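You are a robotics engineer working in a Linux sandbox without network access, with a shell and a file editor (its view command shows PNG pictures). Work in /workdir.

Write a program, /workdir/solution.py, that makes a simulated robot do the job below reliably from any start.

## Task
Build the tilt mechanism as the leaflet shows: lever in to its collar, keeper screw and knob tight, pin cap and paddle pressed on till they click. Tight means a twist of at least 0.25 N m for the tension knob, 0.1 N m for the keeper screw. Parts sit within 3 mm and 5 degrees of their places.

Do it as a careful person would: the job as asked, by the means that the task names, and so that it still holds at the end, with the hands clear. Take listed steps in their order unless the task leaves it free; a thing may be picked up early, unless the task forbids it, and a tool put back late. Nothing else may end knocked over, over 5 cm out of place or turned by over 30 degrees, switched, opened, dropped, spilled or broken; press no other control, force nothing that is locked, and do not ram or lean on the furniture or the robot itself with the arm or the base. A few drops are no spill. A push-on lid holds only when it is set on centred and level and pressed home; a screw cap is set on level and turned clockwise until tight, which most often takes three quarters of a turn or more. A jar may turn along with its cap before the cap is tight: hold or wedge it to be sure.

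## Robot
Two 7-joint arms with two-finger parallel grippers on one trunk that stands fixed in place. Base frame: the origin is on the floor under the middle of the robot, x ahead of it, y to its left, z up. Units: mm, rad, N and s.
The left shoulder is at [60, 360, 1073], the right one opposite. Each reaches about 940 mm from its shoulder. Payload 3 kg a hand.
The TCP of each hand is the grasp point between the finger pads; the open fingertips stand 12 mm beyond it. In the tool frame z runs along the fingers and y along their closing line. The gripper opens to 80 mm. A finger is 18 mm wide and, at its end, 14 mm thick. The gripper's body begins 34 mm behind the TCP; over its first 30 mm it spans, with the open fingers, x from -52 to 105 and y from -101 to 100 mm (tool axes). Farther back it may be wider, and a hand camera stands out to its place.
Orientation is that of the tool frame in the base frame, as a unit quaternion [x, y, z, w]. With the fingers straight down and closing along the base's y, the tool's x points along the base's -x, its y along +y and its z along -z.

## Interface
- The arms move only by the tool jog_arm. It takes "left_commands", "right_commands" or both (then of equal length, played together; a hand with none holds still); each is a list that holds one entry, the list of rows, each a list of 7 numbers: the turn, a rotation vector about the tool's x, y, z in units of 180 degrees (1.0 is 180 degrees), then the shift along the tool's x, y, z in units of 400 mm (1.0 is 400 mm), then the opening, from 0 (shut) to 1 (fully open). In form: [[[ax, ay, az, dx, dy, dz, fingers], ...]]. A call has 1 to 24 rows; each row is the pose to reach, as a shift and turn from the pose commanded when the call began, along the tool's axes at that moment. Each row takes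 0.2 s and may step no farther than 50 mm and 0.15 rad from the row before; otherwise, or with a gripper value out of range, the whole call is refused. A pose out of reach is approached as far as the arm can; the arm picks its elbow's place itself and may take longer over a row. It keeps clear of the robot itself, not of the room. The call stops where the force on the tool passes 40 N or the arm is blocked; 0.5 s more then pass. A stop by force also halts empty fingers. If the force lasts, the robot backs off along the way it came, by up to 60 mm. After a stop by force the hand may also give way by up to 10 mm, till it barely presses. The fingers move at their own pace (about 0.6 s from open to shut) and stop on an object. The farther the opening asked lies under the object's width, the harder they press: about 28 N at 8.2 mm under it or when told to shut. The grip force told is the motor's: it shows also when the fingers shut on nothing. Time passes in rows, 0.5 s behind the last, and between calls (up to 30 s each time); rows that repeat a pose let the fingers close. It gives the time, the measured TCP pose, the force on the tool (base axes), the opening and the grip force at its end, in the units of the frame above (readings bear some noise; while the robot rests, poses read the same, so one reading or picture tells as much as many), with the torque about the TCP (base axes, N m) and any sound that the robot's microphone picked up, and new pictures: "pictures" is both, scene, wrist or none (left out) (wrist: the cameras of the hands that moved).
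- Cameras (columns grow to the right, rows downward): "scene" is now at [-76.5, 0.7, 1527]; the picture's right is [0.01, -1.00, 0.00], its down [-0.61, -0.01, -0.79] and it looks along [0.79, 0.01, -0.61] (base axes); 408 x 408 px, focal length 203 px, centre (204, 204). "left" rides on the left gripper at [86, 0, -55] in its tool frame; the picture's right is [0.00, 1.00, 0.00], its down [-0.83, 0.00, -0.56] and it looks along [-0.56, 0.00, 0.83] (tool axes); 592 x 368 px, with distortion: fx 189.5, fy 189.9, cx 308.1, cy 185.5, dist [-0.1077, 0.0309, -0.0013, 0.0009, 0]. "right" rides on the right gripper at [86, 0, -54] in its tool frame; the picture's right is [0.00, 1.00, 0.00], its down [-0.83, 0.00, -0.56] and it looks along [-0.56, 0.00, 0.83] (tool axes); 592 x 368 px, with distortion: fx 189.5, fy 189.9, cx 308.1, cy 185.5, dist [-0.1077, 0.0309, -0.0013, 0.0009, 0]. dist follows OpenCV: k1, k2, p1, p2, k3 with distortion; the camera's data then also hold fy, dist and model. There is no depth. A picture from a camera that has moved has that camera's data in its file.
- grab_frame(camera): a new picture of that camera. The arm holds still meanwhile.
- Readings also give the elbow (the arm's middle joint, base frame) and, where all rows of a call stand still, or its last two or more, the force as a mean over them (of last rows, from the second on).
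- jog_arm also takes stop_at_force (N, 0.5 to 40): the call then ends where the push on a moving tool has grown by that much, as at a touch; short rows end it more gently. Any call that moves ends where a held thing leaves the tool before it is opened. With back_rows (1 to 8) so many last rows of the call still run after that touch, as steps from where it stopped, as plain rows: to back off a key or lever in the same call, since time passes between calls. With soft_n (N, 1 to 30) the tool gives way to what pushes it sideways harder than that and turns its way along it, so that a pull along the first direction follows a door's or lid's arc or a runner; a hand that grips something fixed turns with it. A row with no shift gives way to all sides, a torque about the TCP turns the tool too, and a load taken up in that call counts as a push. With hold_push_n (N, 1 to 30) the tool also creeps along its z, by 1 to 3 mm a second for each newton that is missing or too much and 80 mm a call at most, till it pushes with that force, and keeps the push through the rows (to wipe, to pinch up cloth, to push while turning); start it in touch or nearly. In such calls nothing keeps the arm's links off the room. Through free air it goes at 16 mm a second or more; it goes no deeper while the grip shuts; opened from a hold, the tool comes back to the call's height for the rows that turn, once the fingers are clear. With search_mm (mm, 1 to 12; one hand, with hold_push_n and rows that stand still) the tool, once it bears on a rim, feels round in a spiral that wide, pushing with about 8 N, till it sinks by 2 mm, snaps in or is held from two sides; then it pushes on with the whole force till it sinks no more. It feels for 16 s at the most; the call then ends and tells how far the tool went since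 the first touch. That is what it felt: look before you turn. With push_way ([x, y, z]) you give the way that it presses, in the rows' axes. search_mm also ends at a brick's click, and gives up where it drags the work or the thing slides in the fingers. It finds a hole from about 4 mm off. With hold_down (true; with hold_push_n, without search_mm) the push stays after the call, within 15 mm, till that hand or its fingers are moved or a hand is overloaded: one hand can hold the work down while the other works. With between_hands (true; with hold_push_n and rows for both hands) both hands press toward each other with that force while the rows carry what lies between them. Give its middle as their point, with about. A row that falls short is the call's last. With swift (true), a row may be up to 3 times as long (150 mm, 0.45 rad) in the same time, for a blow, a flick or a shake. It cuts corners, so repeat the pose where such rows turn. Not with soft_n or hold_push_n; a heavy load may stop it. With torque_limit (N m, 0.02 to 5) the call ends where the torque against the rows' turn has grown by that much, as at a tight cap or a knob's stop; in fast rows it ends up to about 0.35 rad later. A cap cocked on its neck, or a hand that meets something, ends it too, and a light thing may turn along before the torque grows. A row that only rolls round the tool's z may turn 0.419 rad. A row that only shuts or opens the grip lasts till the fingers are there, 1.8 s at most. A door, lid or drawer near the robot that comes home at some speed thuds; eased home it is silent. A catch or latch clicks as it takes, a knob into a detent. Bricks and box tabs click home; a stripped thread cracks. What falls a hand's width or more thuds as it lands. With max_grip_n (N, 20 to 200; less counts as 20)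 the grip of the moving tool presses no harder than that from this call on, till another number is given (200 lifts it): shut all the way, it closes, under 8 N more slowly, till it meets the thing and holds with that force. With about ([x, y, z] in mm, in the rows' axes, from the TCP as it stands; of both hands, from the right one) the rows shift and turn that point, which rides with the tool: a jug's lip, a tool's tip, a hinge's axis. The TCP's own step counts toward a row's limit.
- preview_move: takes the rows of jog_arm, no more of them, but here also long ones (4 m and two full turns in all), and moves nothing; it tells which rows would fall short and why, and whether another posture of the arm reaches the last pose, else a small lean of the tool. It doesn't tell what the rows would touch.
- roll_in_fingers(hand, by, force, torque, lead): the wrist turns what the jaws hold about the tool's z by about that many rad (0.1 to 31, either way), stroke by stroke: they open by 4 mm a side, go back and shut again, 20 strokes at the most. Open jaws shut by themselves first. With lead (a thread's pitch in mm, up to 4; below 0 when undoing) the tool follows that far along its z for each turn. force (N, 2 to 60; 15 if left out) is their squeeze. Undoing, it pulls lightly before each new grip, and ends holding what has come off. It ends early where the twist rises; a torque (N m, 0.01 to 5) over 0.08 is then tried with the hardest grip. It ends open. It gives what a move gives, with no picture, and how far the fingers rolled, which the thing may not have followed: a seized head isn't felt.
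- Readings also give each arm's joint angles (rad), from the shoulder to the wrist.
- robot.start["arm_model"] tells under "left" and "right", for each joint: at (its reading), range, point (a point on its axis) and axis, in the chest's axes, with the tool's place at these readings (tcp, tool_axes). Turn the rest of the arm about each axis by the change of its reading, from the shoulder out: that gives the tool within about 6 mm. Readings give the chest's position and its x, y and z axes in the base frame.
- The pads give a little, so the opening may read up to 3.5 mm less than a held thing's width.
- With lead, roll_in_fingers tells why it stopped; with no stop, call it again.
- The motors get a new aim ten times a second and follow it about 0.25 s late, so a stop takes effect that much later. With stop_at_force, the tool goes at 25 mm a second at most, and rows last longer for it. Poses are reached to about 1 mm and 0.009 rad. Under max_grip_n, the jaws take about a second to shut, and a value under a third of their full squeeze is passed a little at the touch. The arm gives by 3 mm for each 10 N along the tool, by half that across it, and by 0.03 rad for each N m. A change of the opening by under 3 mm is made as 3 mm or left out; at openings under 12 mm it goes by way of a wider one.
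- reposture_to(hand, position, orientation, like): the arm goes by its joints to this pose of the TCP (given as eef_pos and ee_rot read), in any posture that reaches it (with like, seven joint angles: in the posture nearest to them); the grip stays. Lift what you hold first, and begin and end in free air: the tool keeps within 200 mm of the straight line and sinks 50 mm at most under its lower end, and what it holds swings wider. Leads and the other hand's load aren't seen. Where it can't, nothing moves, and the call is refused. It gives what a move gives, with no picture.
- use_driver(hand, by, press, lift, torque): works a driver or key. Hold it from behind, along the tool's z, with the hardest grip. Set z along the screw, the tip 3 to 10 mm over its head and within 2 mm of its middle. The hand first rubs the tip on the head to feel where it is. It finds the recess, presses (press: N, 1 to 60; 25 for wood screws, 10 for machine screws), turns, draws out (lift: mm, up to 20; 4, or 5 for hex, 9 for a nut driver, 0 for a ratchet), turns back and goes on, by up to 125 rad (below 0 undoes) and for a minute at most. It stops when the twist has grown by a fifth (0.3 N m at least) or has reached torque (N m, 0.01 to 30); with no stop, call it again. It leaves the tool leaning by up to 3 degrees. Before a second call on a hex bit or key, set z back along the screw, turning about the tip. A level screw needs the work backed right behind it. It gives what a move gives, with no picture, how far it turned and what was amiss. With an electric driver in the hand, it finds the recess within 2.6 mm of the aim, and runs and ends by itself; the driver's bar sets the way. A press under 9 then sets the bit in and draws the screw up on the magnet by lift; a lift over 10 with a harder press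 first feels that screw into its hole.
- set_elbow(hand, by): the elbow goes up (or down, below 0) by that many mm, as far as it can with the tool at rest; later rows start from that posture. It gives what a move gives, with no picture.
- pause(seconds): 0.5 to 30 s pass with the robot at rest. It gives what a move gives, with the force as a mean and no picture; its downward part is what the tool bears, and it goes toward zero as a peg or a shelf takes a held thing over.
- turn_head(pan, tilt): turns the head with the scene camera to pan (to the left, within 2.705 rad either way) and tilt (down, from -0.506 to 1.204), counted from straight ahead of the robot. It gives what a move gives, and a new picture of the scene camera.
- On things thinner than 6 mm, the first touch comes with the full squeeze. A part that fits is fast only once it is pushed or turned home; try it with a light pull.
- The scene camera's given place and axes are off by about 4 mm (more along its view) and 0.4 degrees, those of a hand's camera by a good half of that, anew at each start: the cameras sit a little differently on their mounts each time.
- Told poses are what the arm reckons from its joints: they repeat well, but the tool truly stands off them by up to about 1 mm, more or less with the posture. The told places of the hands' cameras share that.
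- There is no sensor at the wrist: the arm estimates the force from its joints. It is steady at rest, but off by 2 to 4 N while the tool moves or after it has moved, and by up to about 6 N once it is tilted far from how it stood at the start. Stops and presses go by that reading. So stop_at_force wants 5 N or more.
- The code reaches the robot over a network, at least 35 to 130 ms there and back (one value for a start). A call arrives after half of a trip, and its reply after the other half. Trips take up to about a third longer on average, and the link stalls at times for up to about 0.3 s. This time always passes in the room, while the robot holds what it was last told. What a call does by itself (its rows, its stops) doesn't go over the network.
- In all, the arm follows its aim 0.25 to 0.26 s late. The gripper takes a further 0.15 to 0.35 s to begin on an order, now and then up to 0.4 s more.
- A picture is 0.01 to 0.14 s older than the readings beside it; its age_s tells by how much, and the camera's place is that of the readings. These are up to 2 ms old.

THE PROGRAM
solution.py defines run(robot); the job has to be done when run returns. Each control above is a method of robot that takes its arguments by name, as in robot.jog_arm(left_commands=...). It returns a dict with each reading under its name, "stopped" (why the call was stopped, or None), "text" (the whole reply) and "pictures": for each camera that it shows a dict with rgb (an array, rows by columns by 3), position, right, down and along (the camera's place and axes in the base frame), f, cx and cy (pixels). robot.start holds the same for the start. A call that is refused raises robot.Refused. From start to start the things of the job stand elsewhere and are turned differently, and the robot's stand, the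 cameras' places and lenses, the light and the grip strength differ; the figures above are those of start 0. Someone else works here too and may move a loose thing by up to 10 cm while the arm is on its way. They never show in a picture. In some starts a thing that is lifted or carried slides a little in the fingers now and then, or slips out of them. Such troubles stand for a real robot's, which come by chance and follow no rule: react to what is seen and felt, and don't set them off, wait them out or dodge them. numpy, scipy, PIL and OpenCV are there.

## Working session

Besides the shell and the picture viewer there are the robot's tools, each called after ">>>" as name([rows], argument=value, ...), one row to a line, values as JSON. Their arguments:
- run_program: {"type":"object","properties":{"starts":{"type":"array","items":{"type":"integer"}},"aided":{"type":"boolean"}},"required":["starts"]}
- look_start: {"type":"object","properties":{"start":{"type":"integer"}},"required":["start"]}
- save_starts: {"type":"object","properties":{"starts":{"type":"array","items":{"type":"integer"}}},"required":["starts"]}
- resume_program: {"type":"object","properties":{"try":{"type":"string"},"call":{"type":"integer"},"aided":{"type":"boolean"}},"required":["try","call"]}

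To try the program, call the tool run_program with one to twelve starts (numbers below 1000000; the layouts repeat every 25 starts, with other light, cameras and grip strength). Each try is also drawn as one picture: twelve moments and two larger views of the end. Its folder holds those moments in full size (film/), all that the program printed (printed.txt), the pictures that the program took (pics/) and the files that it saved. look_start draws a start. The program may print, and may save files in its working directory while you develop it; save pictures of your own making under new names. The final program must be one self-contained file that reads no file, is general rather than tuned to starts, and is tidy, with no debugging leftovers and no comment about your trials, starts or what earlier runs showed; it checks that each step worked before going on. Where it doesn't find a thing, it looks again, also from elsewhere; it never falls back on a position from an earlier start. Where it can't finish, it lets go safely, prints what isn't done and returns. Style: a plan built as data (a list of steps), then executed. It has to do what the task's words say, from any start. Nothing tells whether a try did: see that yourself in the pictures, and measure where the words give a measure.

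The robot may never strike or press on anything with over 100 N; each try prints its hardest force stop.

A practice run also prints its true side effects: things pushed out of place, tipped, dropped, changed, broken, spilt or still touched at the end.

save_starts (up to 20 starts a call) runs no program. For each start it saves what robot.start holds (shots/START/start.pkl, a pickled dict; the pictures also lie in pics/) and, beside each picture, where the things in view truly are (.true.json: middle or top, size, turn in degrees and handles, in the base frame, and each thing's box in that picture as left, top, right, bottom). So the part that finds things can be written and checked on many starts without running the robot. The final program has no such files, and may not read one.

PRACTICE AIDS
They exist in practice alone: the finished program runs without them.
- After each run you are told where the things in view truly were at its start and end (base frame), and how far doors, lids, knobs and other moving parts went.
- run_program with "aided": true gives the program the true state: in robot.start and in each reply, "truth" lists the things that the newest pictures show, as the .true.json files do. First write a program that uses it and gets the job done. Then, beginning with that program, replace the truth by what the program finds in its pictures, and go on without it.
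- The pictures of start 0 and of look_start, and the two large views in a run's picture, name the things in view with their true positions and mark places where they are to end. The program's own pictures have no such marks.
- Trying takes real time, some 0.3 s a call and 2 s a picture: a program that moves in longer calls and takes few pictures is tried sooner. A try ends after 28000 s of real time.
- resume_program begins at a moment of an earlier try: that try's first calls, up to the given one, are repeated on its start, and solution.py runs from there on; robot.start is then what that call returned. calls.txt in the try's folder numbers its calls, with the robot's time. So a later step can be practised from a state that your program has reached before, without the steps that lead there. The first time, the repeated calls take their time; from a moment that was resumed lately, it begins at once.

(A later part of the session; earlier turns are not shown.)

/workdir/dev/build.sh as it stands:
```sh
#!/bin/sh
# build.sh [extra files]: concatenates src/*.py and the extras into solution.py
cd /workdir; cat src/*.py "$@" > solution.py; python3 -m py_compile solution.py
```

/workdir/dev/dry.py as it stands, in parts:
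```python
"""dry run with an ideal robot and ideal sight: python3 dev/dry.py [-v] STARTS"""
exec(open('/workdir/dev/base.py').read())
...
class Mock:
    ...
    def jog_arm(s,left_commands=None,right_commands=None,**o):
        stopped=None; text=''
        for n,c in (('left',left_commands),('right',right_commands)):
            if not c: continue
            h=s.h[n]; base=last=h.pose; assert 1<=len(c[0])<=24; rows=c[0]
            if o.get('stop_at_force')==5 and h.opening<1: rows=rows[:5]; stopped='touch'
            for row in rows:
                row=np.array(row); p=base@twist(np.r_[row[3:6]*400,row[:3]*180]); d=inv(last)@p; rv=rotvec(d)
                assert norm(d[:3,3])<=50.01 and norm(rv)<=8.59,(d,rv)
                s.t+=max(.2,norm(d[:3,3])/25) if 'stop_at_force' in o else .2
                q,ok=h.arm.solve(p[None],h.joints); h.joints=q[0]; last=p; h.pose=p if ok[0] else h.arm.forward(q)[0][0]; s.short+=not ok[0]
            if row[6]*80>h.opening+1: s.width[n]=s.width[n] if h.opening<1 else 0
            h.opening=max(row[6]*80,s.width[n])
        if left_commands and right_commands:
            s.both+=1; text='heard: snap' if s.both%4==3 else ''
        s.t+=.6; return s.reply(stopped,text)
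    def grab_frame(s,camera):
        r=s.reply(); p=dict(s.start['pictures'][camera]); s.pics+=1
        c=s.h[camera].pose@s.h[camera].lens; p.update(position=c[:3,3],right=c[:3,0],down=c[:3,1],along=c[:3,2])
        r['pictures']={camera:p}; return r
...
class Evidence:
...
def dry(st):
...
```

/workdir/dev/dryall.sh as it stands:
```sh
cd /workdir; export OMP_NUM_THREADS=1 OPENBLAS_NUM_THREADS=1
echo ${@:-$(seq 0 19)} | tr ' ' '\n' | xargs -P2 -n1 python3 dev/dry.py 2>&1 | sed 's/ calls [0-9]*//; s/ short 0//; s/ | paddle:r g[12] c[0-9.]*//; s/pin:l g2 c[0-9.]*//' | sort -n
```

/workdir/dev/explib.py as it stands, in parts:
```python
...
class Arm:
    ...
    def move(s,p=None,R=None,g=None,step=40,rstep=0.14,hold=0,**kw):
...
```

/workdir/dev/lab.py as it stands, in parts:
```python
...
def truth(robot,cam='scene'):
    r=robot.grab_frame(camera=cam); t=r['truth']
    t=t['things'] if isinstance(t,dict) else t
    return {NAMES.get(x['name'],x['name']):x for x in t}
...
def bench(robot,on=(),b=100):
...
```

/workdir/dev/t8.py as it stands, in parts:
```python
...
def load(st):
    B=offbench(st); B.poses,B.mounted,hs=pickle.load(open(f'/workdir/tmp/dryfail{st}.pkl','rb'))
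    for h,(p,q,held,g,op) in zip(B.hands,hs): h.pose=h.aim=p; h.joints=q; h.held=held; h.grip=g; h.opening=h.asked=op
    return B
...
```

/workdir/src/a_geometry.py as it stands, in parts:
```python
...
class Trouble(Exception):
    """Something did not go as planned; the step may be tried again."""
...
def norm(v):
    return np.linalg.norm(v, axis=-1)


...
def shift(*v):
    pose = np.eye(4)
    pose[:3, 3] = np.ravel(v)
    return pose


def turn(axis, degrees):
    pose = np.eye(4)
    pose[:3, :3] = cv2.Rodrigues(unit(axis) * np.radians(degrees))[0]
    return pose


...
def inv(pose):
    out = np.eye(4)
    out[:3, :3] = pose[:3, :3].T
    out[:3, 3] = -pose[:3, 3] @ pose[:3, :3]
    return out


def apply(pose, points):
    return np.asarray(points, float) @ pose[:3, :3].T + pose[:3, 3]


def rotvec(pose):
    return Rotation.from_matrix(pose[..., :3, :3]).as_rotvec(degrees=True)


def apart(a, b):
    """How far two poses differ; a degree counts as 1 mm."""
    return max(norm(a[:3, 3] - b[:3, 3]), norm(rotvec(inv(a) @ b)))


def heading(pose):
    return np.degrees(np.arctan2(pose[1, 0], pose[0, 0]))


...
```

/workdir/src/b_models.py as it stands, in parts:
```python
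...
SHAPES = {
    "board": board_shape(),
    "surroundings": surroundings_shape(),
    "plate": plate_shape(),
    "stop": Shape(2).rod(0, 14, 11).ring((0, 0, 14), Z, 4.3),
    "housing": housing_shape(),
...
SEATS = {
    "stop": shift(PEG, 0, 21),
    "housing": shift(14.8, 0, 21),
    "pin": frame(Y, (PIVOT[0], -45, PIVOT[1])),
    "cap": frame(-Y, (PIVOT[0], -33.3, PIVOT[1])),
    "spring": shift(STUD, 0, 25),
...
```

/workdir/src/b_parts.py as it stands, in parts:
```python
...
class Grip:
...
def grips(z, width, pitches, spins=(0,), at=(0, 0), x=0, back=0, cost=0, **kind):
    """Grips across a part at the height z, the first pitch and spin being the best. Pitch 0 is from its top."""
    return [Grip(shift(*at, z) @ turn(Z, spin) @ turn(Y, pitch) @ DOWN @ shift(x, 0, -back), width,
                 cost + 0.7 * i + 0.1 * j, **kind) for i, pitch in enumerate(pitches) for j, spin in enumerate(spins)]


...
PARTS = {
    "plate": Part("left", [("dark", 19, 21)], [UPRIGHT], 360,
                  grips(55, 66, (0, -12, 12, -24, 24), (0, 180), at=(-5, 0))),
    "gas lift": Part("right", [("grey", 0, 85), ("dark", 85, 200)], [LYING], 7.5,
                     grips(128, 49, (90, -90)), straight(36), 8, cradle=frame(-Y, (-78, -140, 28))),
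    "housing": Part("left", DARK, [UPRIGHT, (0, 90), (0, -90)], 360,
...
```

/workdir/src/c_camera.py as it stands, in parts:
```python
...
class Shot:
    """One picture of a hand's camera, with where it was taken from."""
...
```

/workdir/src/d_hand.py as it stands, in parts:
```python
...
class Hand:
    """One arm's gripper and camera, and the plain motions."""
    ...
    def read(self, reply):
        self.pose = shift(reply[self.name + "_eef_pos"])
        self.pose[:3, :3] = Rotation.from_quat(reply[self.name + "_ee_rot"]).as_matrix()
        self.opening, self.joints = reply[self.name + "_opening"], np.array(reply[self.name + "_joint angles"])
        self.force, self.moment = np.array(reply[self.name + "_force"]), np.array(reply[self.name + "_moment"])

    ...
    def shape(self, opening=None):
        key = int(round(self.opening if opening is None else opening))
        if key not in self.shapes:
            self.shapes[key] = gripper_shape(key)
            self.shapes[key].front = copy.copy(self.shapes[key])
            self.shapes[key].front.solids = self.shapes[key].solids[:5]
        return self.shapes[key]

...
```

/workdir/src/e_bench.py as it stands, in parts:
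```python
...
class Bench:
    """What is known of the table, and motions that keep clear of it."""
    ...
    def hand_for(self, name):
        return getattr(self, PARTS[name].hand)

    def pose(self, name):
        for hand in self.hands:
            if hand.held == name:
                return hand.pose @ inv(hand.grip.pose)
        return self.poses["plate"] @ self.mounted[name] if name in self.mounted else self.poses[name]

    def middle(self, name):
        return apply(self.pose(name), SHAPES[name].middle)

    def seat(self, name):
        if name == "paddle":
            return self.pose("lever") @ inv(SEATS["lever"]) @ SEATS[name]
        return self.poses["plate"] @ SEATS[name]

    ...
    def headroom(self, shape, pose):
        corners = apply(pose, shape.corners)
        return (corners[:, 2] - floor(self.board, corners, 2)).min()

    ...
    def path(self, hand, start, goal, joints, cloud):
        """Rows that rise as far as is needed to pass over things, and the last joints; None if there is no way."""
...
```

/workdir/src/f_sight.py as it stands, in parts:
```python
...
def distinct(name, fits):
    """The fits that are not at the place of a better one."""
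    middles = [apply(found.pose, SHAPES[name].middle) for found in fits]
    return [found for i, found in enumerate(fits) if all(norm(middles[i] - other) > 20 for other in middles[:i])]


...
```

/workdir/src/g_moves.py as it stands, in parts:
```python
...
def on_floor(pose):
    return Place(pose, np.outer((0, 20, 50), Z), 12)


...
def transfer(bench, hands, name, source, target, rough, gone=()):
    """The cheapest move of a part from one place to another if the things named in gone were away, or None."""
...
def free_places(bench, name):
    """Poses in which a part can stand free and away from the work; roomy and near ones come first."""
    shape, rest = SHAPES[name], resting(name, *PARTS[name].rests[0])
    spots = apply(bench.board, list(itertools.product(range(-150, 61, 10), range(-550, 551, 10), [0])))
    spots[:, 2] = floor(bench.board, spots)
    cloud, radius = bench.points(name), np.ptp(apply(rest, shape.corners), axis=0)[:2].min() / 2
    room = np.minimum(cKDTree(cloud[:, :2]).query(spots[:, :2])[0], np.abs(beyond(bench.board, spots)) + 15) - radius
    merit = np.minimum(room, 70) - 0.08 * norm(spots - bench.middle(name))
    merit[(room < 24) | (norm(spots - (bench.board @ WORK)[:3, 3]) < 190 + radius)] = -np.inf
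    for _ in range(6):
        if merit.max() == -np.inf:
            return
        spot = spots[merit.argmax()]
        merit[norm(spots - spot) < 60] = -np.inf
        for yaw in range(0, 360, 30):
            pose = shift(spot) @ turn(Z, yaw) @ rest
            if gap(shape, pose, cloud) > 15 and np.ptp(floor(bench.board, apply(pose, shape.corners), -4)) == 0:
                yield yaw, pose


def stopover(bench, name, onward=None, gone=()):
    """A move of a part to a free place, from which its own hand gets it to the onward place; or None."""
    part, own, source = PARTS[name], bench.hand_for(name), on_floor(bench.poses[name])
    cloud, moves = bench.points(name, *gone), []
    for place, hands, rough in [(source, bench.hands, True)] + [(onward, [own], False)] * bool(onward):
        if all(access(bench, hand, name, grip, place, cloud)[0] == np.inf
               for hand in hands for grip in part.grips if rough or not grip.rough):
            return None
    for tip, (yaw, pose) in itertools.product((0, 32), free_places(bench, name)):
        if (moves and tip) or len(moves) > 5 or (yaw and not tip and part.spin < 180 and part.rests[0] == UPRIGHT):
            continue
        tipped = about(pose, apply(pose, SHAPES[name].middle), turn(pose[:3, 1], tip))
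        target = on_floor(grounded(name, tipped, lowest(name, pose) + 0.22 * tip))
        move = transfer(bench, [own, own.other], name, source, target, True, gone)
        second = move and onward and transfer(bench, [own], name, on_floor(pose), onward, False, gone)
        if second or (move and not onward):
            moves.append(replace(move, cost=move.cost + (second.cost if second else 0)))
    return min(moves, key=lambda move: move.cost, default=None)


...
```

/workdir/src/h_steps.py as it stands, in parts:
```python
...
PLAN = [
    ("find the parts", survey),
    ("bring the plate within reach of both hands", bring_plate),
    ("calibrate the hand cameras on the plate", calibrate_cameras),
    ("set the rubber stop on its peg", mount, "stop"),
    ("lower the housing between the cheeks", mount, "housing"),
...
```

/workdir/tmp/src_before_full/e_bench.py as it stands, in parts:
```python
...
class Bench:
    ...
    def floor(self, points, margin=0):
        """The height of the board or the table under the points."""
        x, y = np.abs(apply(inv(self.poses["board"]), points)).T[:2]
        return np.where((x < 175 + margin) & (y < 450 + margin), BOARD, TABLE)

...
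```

```bash
cd /workdir && export OMP_NUM_THREADS=1 && python3 - <<'E'
p='src/g_moves.py'; s=open(p).read()
s=s.replace('''    """Poses in which a part can stand free and away from the work; roomy and near ones come first."""''',
'''    """Poses in which a part can stand free and away from the work; roomy, near ones on its hand's side come first."""''')
s=s.replace('''    merit = np.minimum(room, 70) - 0.08 * norm(spots - bench.middle(name))
''','''    across = np.maximum(-bench.hand_for(name).side * spots[:, 1] + spots[:, 0] - 760, 0)
    merit = np.minimum(room, 70) - 0.08 * norm(spots - bench.middle(name)) - 0.5 * across
''')
s=s.replace("itertools.product((0, 32), free_places(bench, name))","itertools.product((0, 32, 45), free_places(bench, name))")
s=s.replace('''        second = move and onward and transfer(bench, [own], name, on_floor(pose), onward, False, gone)
        if second or (move and not onward):
            moves.append(replace(move, cost=move.cost + (second.cost if second else 0)))
''','''        second = move and transfer(bench, [own], name, on_floor(pose), onward or on_floor(pose), False, gone)
        if second:
            moves.append(replace(move, cost=move.cost + second.cost))
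''')
s=s.replace("if (moves and tip) or len(moves) > 5","if (moves and tip > moves_tip) or len(moves) > 5") if False else s
open(p,'w').write(s)
p='src/e_bench.py'; s=open(p).read()
s=s.replace("floor(self.board, corners, 2)","floor(self.board, corners, 1.5)")
open(p,'w').write(s)
E
sh dev/dryall.sh 0 4 12 11 10 7
```

```text
0 sim 1188 pics 105 cpu 27 housing:l g11 c2.7 | screw:r g16 c3.3
4 sim 1236 pics 111 cpu 33 stop:l g3 c2.4 | screw:r g127 c8.2
7 sim 1218 pics 111 cpu 32 short 3 paddle:r g2 c1.5
10 sim 1255 pics 111 cpu 33  | screw:r g66 c3.1
11 sim 1206 pics 105 cpu 36 short 3 paddle:r g2 c1.6
12 sim 1247 pics 115 cpu 38 short 3  | screw:r g34 c5.4
```

```bash
cd /workdir && export OMP_NUM_THREADS=1 && python3 - <<'E'
p='dev/dry.py'; s=open(p).read()
s=s.replace("s.short+=not ok[0]","s.short+=not ok[0]\n                if V and not ok[0]: print('  short',n,p[:3,3].round(),p[:3,2].round(2).tolist(),q[0].round(2).tolist(),round(apart(p,h.pose),1),[f.name for f in __import__('traceback').extract_stack()][3:-3])")
open(p,'w').write(s)
E
(python3 dev/dry.py -v 11 > tmp/d11.txt &  python3 dev/dry.py -v 7 > tmp/d7.txt; wait); cat tmp/d11.txt; grep short tmp/d7.txt
```

```text
bring the plate within reach of both hands    sim  111 cpu 12.2 ['stop:l g0 c-0.6', 'housing:l g0 c-1.0', 'plate:l g0 c-0.4']
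calibrate the hand cameras on the plate       sim   34 cpu  1.8 []
set the rubber stop on its peg                sim   41 cpu  1.5 ['stop:l g0 c1.0']
lower the housing between the cheeks          sim   38 cpu  1.0 ['housing:l g0 c0.8']
push the pivot pin through                    sim   49 cpu  1.2 ['pin:l g1 c3.1']
press the pin cap on                          sim   95 cpu  2.1 ['cap:r g0 c2.8']
set the spring over the stud                  sim   46 cpu  1.4 ['spring:l g0 c0.3']
set the sleeve over the spring                sim   45 cpu  1.4 ['sleeve:l g0 c0.3']
lay the washer on the spring                  sim   35 cpu  1.3 ['washer:l g0 c1.6']
screw the tension knob on tight               sim  203 cpu  1.2 ['knob:l g0 c1.3']
push the lever in to its collar               sim   49 cpu  1.3 ['lever:r g0 c0.7']
set the keeper over the lever                 sim   36 cpu  1.0 ['keeper:r g0 c1.9']
  short right [626. -78. 920.] [0.86, 0.07, -0.51] [1.55, 0.91, -1.08, 2.35, 0.0, -0.54, -0.98] 0.6 ['bring', 'approach', 'travel', 'follow']
  short right [623. -69. 920.] [0.87, 0.08, -0.49] [1.59, 0.97, -1.11, 2.34, 0.0, -0.54, -1.02] 0.9 ['bring', 'approach', 'travel', 'follow']
  short right [621. -60. 920.] [0.88, 0.08, -0.46] [1.64, 1.03, -1.14, 2.34, 0.0, -0.54, -1.07] 0.9 ['bring', 'approach', 'travel', 'follow']
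set the keeper screw in its hole              sim   51 cpu  1.3 ['screw:r g0 c4.7']
tighten the keeper screw                      sim  195 cpu  0.9 ['screwdriver:r g0 c0.6']
put the screwdriver back                      sim   45 cpu  0.8 []
press the paddle on                           sim   83 cpu  1.5 ['paddle:r g2 c1.6']
stand the gas lift in the socket              sim   44 cpu  2.3 ['gas lift:r g0 c0.5']
take the hands away                           sim    6 cpu  0.1 []
11 sim 1206 calls 505 pics 105 cpu 34 short 3 
  short right [622. -81. 920.] [0.85, 0.07, -0.51] [1.56, 0.9, -1.08, 2.37, 0.0, -0.54, -1.66] 1.1 ['bring', 'approach', 'travel', 'follow']
  short right [618. -64. 920.] [0.88, 0.08, -0.47] [1.64, 1.01, -1.14, 2.35, 0.0, -0.54, -1.63] 1.4 ['bring', 'approach', 'travel', 'follow']
  short right [615. -46. 920.] [0.9, 0.08, -0.43] [1.7, 1.13, -1.18, 2.33, 0.0, -0.54, -1.6] 0.8 ['bring', 'approach', 'travel', 'follow']
7 sim 1218 calls 521 pics 111 cpu 31 short 3 
```

```bash
cd /workdir && cat > dev/logx.py <<'E'


# ================================================================ DEV LOGGER (not part of the final program)
import pickle, os, json, time, traceback, sys
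_NAMES={'mechanism plate':'plate','rubber stop':'stop','rocker housing':'housing','pivot pin':'pin','tension spring':'spring','spring sleeve':'sleeve','spring washer':'washer','height lever':'lever','lever keeper':'keeper','short gas lift':'gas lift','pin cap':'cap','tension knob':'knob','height paddle':'paddle','cross screwdriver':'screwdriver','keeper screw':'screw'}
class _D: calls=0; pics=0; clock=0; truth={}; fresh=set(); f=None; bench=None; shots=[]; step=0
def _log(*a):
    if _D.f is None: _D.f=open('log.txt','a',buffering=1)
    _D.f.write('%4d %6.1f '%(_D.calls,_D.clock)+' '.join(str(x) for x in a)+'\n')
def _r(v,n=1): return np.round(np.asarray(v,float),n).tolist()
def _where(): return '>'.join(f.name for f in traceback.extract_stack()[:-2] if not f.name.startswith(('_','<')) and f.name not in('run','carry_out','call','rows','line','main','wrapper'))[-70:]
def _err(name,pose):
    t=_D.truth.get(name)
    if t is None: return 'notruth'
    e=apply(pose,SHAPES[name].middle)-np.array(t['centre'])
    s='err%s'%_r(e)
    if name in('plate','housing','keeper'): s+=' dyaw %.1f'%((heading(pose)-t['yaw']-(-90 if name=='keeper' else 90)+180)%360-180)
    return s+(' tilt %.0f'%t.get('tilt',0))+('' if name in _D.fresh else ' STALE')
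def _rel(name):
    t,p=_D.truth.get(name),_D.truth.get('plate')
    if not t or not p: return ''
    P=shift(p['centre'][0],p['centre'][1],749)@turn(Z,p['yaw']+90)
    return 'true-in-plate %s want %s'%(_r(apply(inv(P),t['centre'])),_r(apply(SEATS[name],SHAPES[name].middle)) if name in SEATS else '')
_call=Hand.call
def _call2(self,control,**a):
    try: reply=_call(self,control,**a)
    finally: _D.calls+=1
    _D.clock=reply.get('clock',0)
    opts={k:(len(v[0]) if k.endswith('commands') else v) for k,v in a.items()}
    extra=[l for l in reply['text'].splitlines() if l.startswith('heard')] if control=='jog_arm' else [l for l in reply['text'].splitlines() if not l.startswith(('left_','right_','chest','head ','clock'))]
    _log(self.name[0],control[:4],str(opts).replace('_commands','').replace("'",'').replace('stop_at_force','saf'),'p',_r(self.pose[:3,3]),'z',_r(self.pose[:3,2],2),'F',_r(self.force),'op %.1f'%self.opening,
         'q',_r(self.joints,1),'STOP:'+str(reply['stopped']) if reply['stopped'] else '',extra or '',_where())
    return reply
Hand.call=_call2
def _look(self):
    reply=self.robot.grab_frame(camera=self.name); _D.calls+=1; _D.pics+=1; _D.clock=reply.get('clock',_D.clock)
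    _D.fresh=set()
    for x in reply.get('truth') or []:
        n=_NAMES.get(x['name'],x['name']); _D.truth[n]=x; _D.fresh.add(n)
    pic=reply['pictures'][self.name]; shot=Shot(pic,self); shot.no=_D.calls; B=_D.bench
    os.makedirs('shots',exist_ok=True)
    pickle.dump(dict(pic={**pic,'rgb':cv2.imencode('.png',np.asarray(pic['rgb'],np.uint8))[1]},hand=self.name,truth=dict(_D.truth),fresh=_D.fresh,state=_state(B)),open('shots/%04d.pkl'%_D.calls,'wb'))
    _log(self.name[0],'LOOK',_where())
    return shot
Hand.look=_look
def _state(B):
    return dict(poses=dict(B.poses),mounted=dict(B.mounted),tumbled=set(B.tumbled),watcher=B.watcher and B.watcher.name,driver_home=B.driver_home,calls=_D.calls,step=_D.step,truth=dict(_D.truth),
        hands=[dict(mount=h.mount,wood=h.wood,held=h.held,grip=h.grip and dict(vars(h.grip)),sounds=list(h.sounds),barred=list(h.barred),aim=h.aim,asked=h.asked,lens=h.lens,pose=h.pose,joints=h.joints,opening=h.opening) for h in B.hands])
_fit=fit
def fit(shape,pose,shots,slack,*a,**k):
    f=_fit(shape,pose,shots,slack,*a,**k); who=sys._getframe(1).f_code.co_name
    if who not in('examine','<listcomp>','find_board'):
        n=next(n for n,s in SHAPES.items() if s is shape)
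        _log('  FIT',who,n,'shots',[getattr(s,'no',0) for s in shots],'sup %.2f n %d'%(f.support,f.count),'moved',_r(apply(f.pose,shape.middle)-apply(pose,shape.middle)),'turned',_r(rotvec(f.pose@inv(pose))),_err(n,f.pose))
    return f
_exam=Evidence.examine
def _exam2(self,name,pose):
    f=_exam(self,name,pose)
    if sys._getframe(1).f_code.co_name=='confirm': _log('  EXAM',name,'sup %.2f n %d'%(f.support,f.count),_err(name,f.pose))
    return f
Evidence.examine=_exam2
_search=Evidence.search
def _search2(self,name,*a,**k):
    t=time.process_time(); fits=_search(self,name,*a,**k)
    _log('  SEARCH',name,' | '.join('%.2f %s'%(f.support,_err(name,f.pose)) for f in distinct(name,fits)[:3]),'cpu %.1f'%(time.process_time()-t))
    return fits
Evidence.search=_search2
_confirm=confirm
def confirm(B,name,pose):
    ok=_confirm(B,name,pose); _log('  CONFIRM',name,ok,_err(name,B.poses[name]) if ok else '', 'z',_r(B.poses[name][:3,2],2) if ok else ''); return ok
_pick=pick
def pick(B,m):
    _log('  PICK',m.name,m.hand.name,'grip',PARTS[m.name].grips.index(m.grip),'cost %.1f'%m.cost,'to',_r(m.target.pose[:3,3])); return _pick(B,m)
_seat=check_seat
def check_seat(B,h,name):
    try: return _seat(B,h,name)
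    finally: _log('  SEAT',name,name in B.mounted,_rel(name))
_insert=insert
def insert(B,h,spin):
    name=h.held
    try: return _insert(B,h,spin)
    finally: _log('  INSERTED',name,name in B.mounted,'in seat frame',_r((inv(B.seat(name))@h.pose@inv(h.grip.pose))[:3,3]))
_cal=calibrate
def calibrate(h,*a):
    p=_cal(h,*a); _log('  MOUNT',h.name,_r(h.mount,2),'' if p is None else _err('plate',p)); return p
_tinit=Trouble.__init__
def _tinit2(self,*a): _tinit(self,*a); _log('TROUBLE',*a,_where())
Trouble.__init__=_tinit2
_carry=carry_out
def carry_out(B,action,*a):
    _D.bench=B; _D.step=next((i for i,p in enumerate(PLAN) if p[1] is action and p[2:]==a),-1)
    _log('==== STEP',_D.step,action.__name__,*a,'cpu %.0f'%time.process_time())
    pickle.dump(_state(B),open('state%02d.pkl'%_D.step,'wb'))
    if _D.step>_CFG.get('until',99): raise SystemExit
    return _carry(B,action,*a)
_CFG=json.load(open('/workdir/tmp/cfg.json')) if os.path.exists('/workdir/tmp/cfg.json') else {}
_binit=Bench.__init__
def _binit2(B,robot):
    if 'state' in _CFG:
        first=pickle.load(open(_CFG['start'],'rb'))
        for k in('arm_model','pictures'): robot.start[k]=first[k]
    else: pickle.dump({k:robot.start[k] for k in robot.start},open('start.pkl','wb'))
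    _binit(B,robot); _D.bench=B
    for x in robot.start.get('truth') or []: _D.truth[_NAMES.get(x['name'],x['name'])]=x
    if 'state' in _CFG:
        s=pickle.load(open(_CFG['state'],'rb')); _D.calls=s['calls']; _D.truth=s['truth']
        B.poses,B.mounted,B.tumbled,B.driver_home=s['poses'],s['mounted'],s['tumbled'],s['driver_home']; B.watcher=s['watcher'] and getattr(B,s['watcher'])
        for h,d in zip(B.hands,s['hands']):
            for k in('mount','wood','held','sounds','barred','aim','asked','lens'): setattr(h,k,d[k])
            h.grip=d['grip'] and Grip(**d['grip'])
Bench.__init__=_binit2
_run=run
def run(robot):
    global print
    real=print
    def print(*a):
        _log('PRINT',*a)
        if not any(a[0]==p[0] for p in PLAN): real(str(_D.step),*a)
    if 'state' in _CFG:
        k=pickle.load(open(_CFG['state'],'rb'))['step']
        PLAN[:k]=[('skip',lambda b:None)]*k
    try: _run(robot)
    except SystemExit: real('until')
    except Exception:
        _log('CRASH',traceback.format_exc()); real('CRASH',traceback.format_exc()[-400:])
    _log('END cpu %.0f'%time.process_time())
E
rm -f tmp/cfg.json; sh dev/build.sh dev/logx.py
```

```text
(no output)
```

```bash
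cd /workdir && echo '{"until":4}' > tmp/cfg.json
```

```text
(no output)
```

>>> run_program(starts=[19,6,11], aided=true)

```text
start 19: the program ran to its end; ended at 223 s after 128 calls; force stops 0; side effects: none; picture: runs/027_start19/film.png
truly, at the start (base frame, mm): mechanism plate middle [790.0, 140.0, 790.0], turned -90.0 degrees; rubber stop middle [664.0, 470.0, 756.0], turned -90.0 degrees; rocker housing middle [695.0, 300.0, 787.0], turned -90.0 degrees; pivot pin middle [626.0, 421.0, 763.0], turned -180.0 degrees; tension spring middle [841.0, 361.0, 769.0], turned -8.0 degrees; spring sleeve middle [701.0, 560.0, 765.0], turned 137.0 degrees; spring washer middle [755.0, 425.0, 758.0], turned -90.0 degrees; height lever middle [621.0, -90.0, 763.0], turned -180.0 degrees; lever keeper middle [779.0, -214.0, 769.0], turned 77.0 degrees; short gas lift middle [682.0, -140.0, 777.0], turned 0.0 degrees; pin cap middle [795.0, -282.0, 757.0], turned 83.0 degrees; tension knob middle [784.0, 514.0, 770.0], turned -113.0 degrees; height paddle middle [763.0, -149.0, 757.0], turned 94.0 degrees; cross screwdriver middle [835.0, -150.0, 764.0], turned -90.0 degrees
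truly, at the end (base frame, mm): mechanism plate middle [690.0, 156.0, 790.0], turned -100.0 degrees; rocker housing middle [704.0, 154.0, 808.0], turned -100.0 degrees; pivot pin middle [626.0, 421.0, 763.0], turned -180.0 degrees; tension spring middle [841.0, 361.0, 769.0], turned -8.0 degrees; spring sleeve middle [701.0, 560.0, 765.0], turned 137.0 degrees; spring washer middle [755.0, 425.0, 758.0], turned -90.0 degrees; height lever middle [621.0, -90.0, 763.0], turned -180.0 degrees; lever keeper middle [779.0, -214.0, 769.0], turned 77.0 degrees; short gas lift middle [681.0, -140.0, 777.0], turned 0.0 degrees; pin cap middle [795.0, -282.0, 757.0], turned 83.0 degrees; tension knob middle [784.0, 514.0, 770.0], turned -113.0 degrees; keeper screw middle [798.0, -340.0, 753.0], turned -9.0 degrees; height paddle middle [763.0, -149.0, 757.0], turned 87.0 degrees; mechanism parts board middle [760.0, 100.0, 757.0], turned -90.0 degrees; cross screwdriver middle [835.0, -150.0, 764.0], turned -90.0 degrees; leaflet middle [1076.0, 97.0, 873.0], turned -88.0 degrees
4   trouble: the housing is no longer where it was
until

start 6: the program ran to its end; ended at 162 s after 85 calls; force stops 0; side effects: tilt stop is still touched; picture: runs/027_start6/film.png
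truly, at the start (base frame, mm): mechanism plate middle [790.0, 90.0, 790.0], turned -90.0 degrees; rubber stop middle [666.0, 316.0, 756.0], turned -2.0 degrees; rocker housing middle [695.0, 250.0, 787.0], turned -90.0 degrees; pivot pin middle [626.0, 371.0, 763.0], turned -180.0 degrees; tension spring middle [805.0, 368.0, 769.0], turned -98.0 degrees; spring sleeve middle [839.0, 483.0, 767.0], turned 41.0 degrees; spring washer middle [755.0, 375.0, 758.0], turned -90.0 degrees; height lever middle [621.0, -140.0, 763.0], turned -180.0 degrees; lever keeper middle [793.0, -112.0, 769.0], turned 176.0 degrees; short gas lift middle [682.0, -190.0, 777.0], turned 0.0 degrees; pin cap middle [780.0, -302.0, 757.0], turned 22.0 degrees; tension knob middle [662.0, 516.0, 765.0], turned 74.0 degrees; keeper screw middle [577.0, -279.0, 744.0], turned 148.0 degrees; height paddle middle [763.0, -199.0, 757.0], turned 94.0 degrees; cross screwdriver middle [835.0, -200.0, 764.0], turned -90.0 degrees; mechanism parts board middle [760.0, 50.0, 757.0], turned -90.0 degrees
truly, at the end (base frame, mm): mechanism plate middle [691.0, 105.0, 790.0], turned -100.0 degrees; rubber stop middle [665.0, 316.0, 781.0], turned -1.0 degrees; rocker housing middle [695.0, 250.0, 787.0], turned -90.0 degrees; pivot pin middle [626.0, 371.0, 763.0], turned -180.0 degrees; tension spring middle [805.0, 368.0, 769.0], turned -98.0 degrees; spring sleeve middle [839.0, 483.0, 767.0], turned 41.0 degrees; spring washer middle [755.0, 375.0, 758.0], turned -90.0 degrees; height lever middle [621.0, -140.0, 763.0], turned -180.0 degrees; lever keeper middle [793.0, -112.0, 769.0], turned 176.0 degrees; short gas lift middle [682.0, -190.0, 777.0], turned 0.0 degrees; pin cap middle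 [780.0, -302.0, 757.0], turned 22.0 degrees; tension knob middle [662.0, 517.0, 765.0], turned 74.0 degrees; height paddle middle [763.0, -199.0, 757.0], turned 87.0 degrees; mechanism parts board middle [760.0, 50.0, 757.0], turned -90.0 degrees; blue work t-shirt middle [922.0, 627.0, 784.0], its own corners (two of the hem, then the upper outer ends) [[930.0, 533.0, 743.0], [904.0, 637.0, 742.0], [1048.0, 546.0, 752.0], [863.0, 558.0, 741.0]], the middle of its top edge [954.0, 736.0, 744.0], 12% lying open
1   trouble: the left hand did not get through: stopped in row 2 (left hand): the force on the tool changed by as much as was asked; the commanded pose now lies on the row's line, as far along as the tool got
3   trouble: there is no room to place the stop
3   trouble: there is no place to set the stop down
3   trouble: there is no place to set the stop down
3   trouble: there is no place to set the stop down
3   trouble: there is no place to set the stop down
-1   trouble: there is no place to set the stop down
-1   trouble: there is no place to set the stop down
-1   trouble: there is no place to set the stop down
-1   trouble: there is no place to set the stop down
-1   trouble: there is no place to set the stop down
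until

start 11: the program ran to its end; ended at 341 s after 184 calls; force stops 0; side effects: none; picture: runs/027_start11/film.png
truly, at the start (base frame, mm): mechanism plate middle [855.0, 19.0, 790.0], turned 176.0 degrees; rubber stop middle [703.0, 32.0, 756.0], turned 122.0 degrees; rocker housing middle [656.0, 186.0, 787.0], turned -102.0 degrees; pivot pin middle [626.0, 321.0, 763.0], turned -180.0 degrees; tension spring middle [818.0, 260.0, 769.0], turned 159.0 degrees; spring sleeve middle [714.0, 437.0, 767.0], turned 169.0 degrees; spring washer middle [755.0, 325.0, 758.0], turned -90.0 degrees; height lever middle [621.0, -190.0, 763.0], turned -180.0 degrees; lever keeper middle [770.0, -401.0, 769.0], turned 139.0 degrees; short gas lift middle [682.0, -240.0, 777.0], turned 1.0 degrees; pin cap middle [793.0, -318.0, 757.0], turned 147.0 degrees; tension knob middle [851.0, 419.0, 770.0], turned -132.0 degrees; keeper screw middle [704.0, -443.0, 753.0], turned 60.0 degrees; height paddle middle [763.0, -249.0, 757.0], turned 98.0 degrees; cross screwdriver middle [835.0, -250.0, 764.0], turned -90.0 degrees; mechanism parts board middle [760.0, 0.0, 757.0], turned -90.0 degrees
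truly, at the end (base frame, mm): mechanism plate middle [691.0, 54.0, 790.0], turned -100.0 degrees; rocker housing middle [705.0, 51.0, 808.0], turned -100.0 degrees; pivot pin middle [618.0, 321.0, 763.0], turned -180.0 degrees; tension spring middle [812.0, 260.0, 769.0], turned 159.0 degrees; spring sleeve middle [708.0, 437.0, 767.0], turned 169.0 degrees; spring washer middle [748.0, 325.0, 758.0], turned -90.0 degrees; height lever middle [614.0, -190.0, 763.0], turned -180.0 degrees; lever keeper middle [765.0, -401.0, 769.0], turned 139.0 degrees; short gas lift middle [677.0, -240.0, 777.0], turned -180.0 degrees; pin cap middle [788.0, -317.0, 757.0], turned 147.0 degrees; tension knob middle [845.0, 419.0, 770.0], turned -132.0 degrees; height paddle middle [758.0, -249.0, 757.0], turned 88.0 degrees; mechanism parts board middle [753.0, 0.0, 757.0], turned -90.0 degrees; cross screwdriver middle [829.0, -249.0, 764.0], turned -90.0 degrees; leaflet middle [1076.0, -58.0, 873.0], turned -93.0 degrees
1   trouble: there is no way to take the plate
until
```

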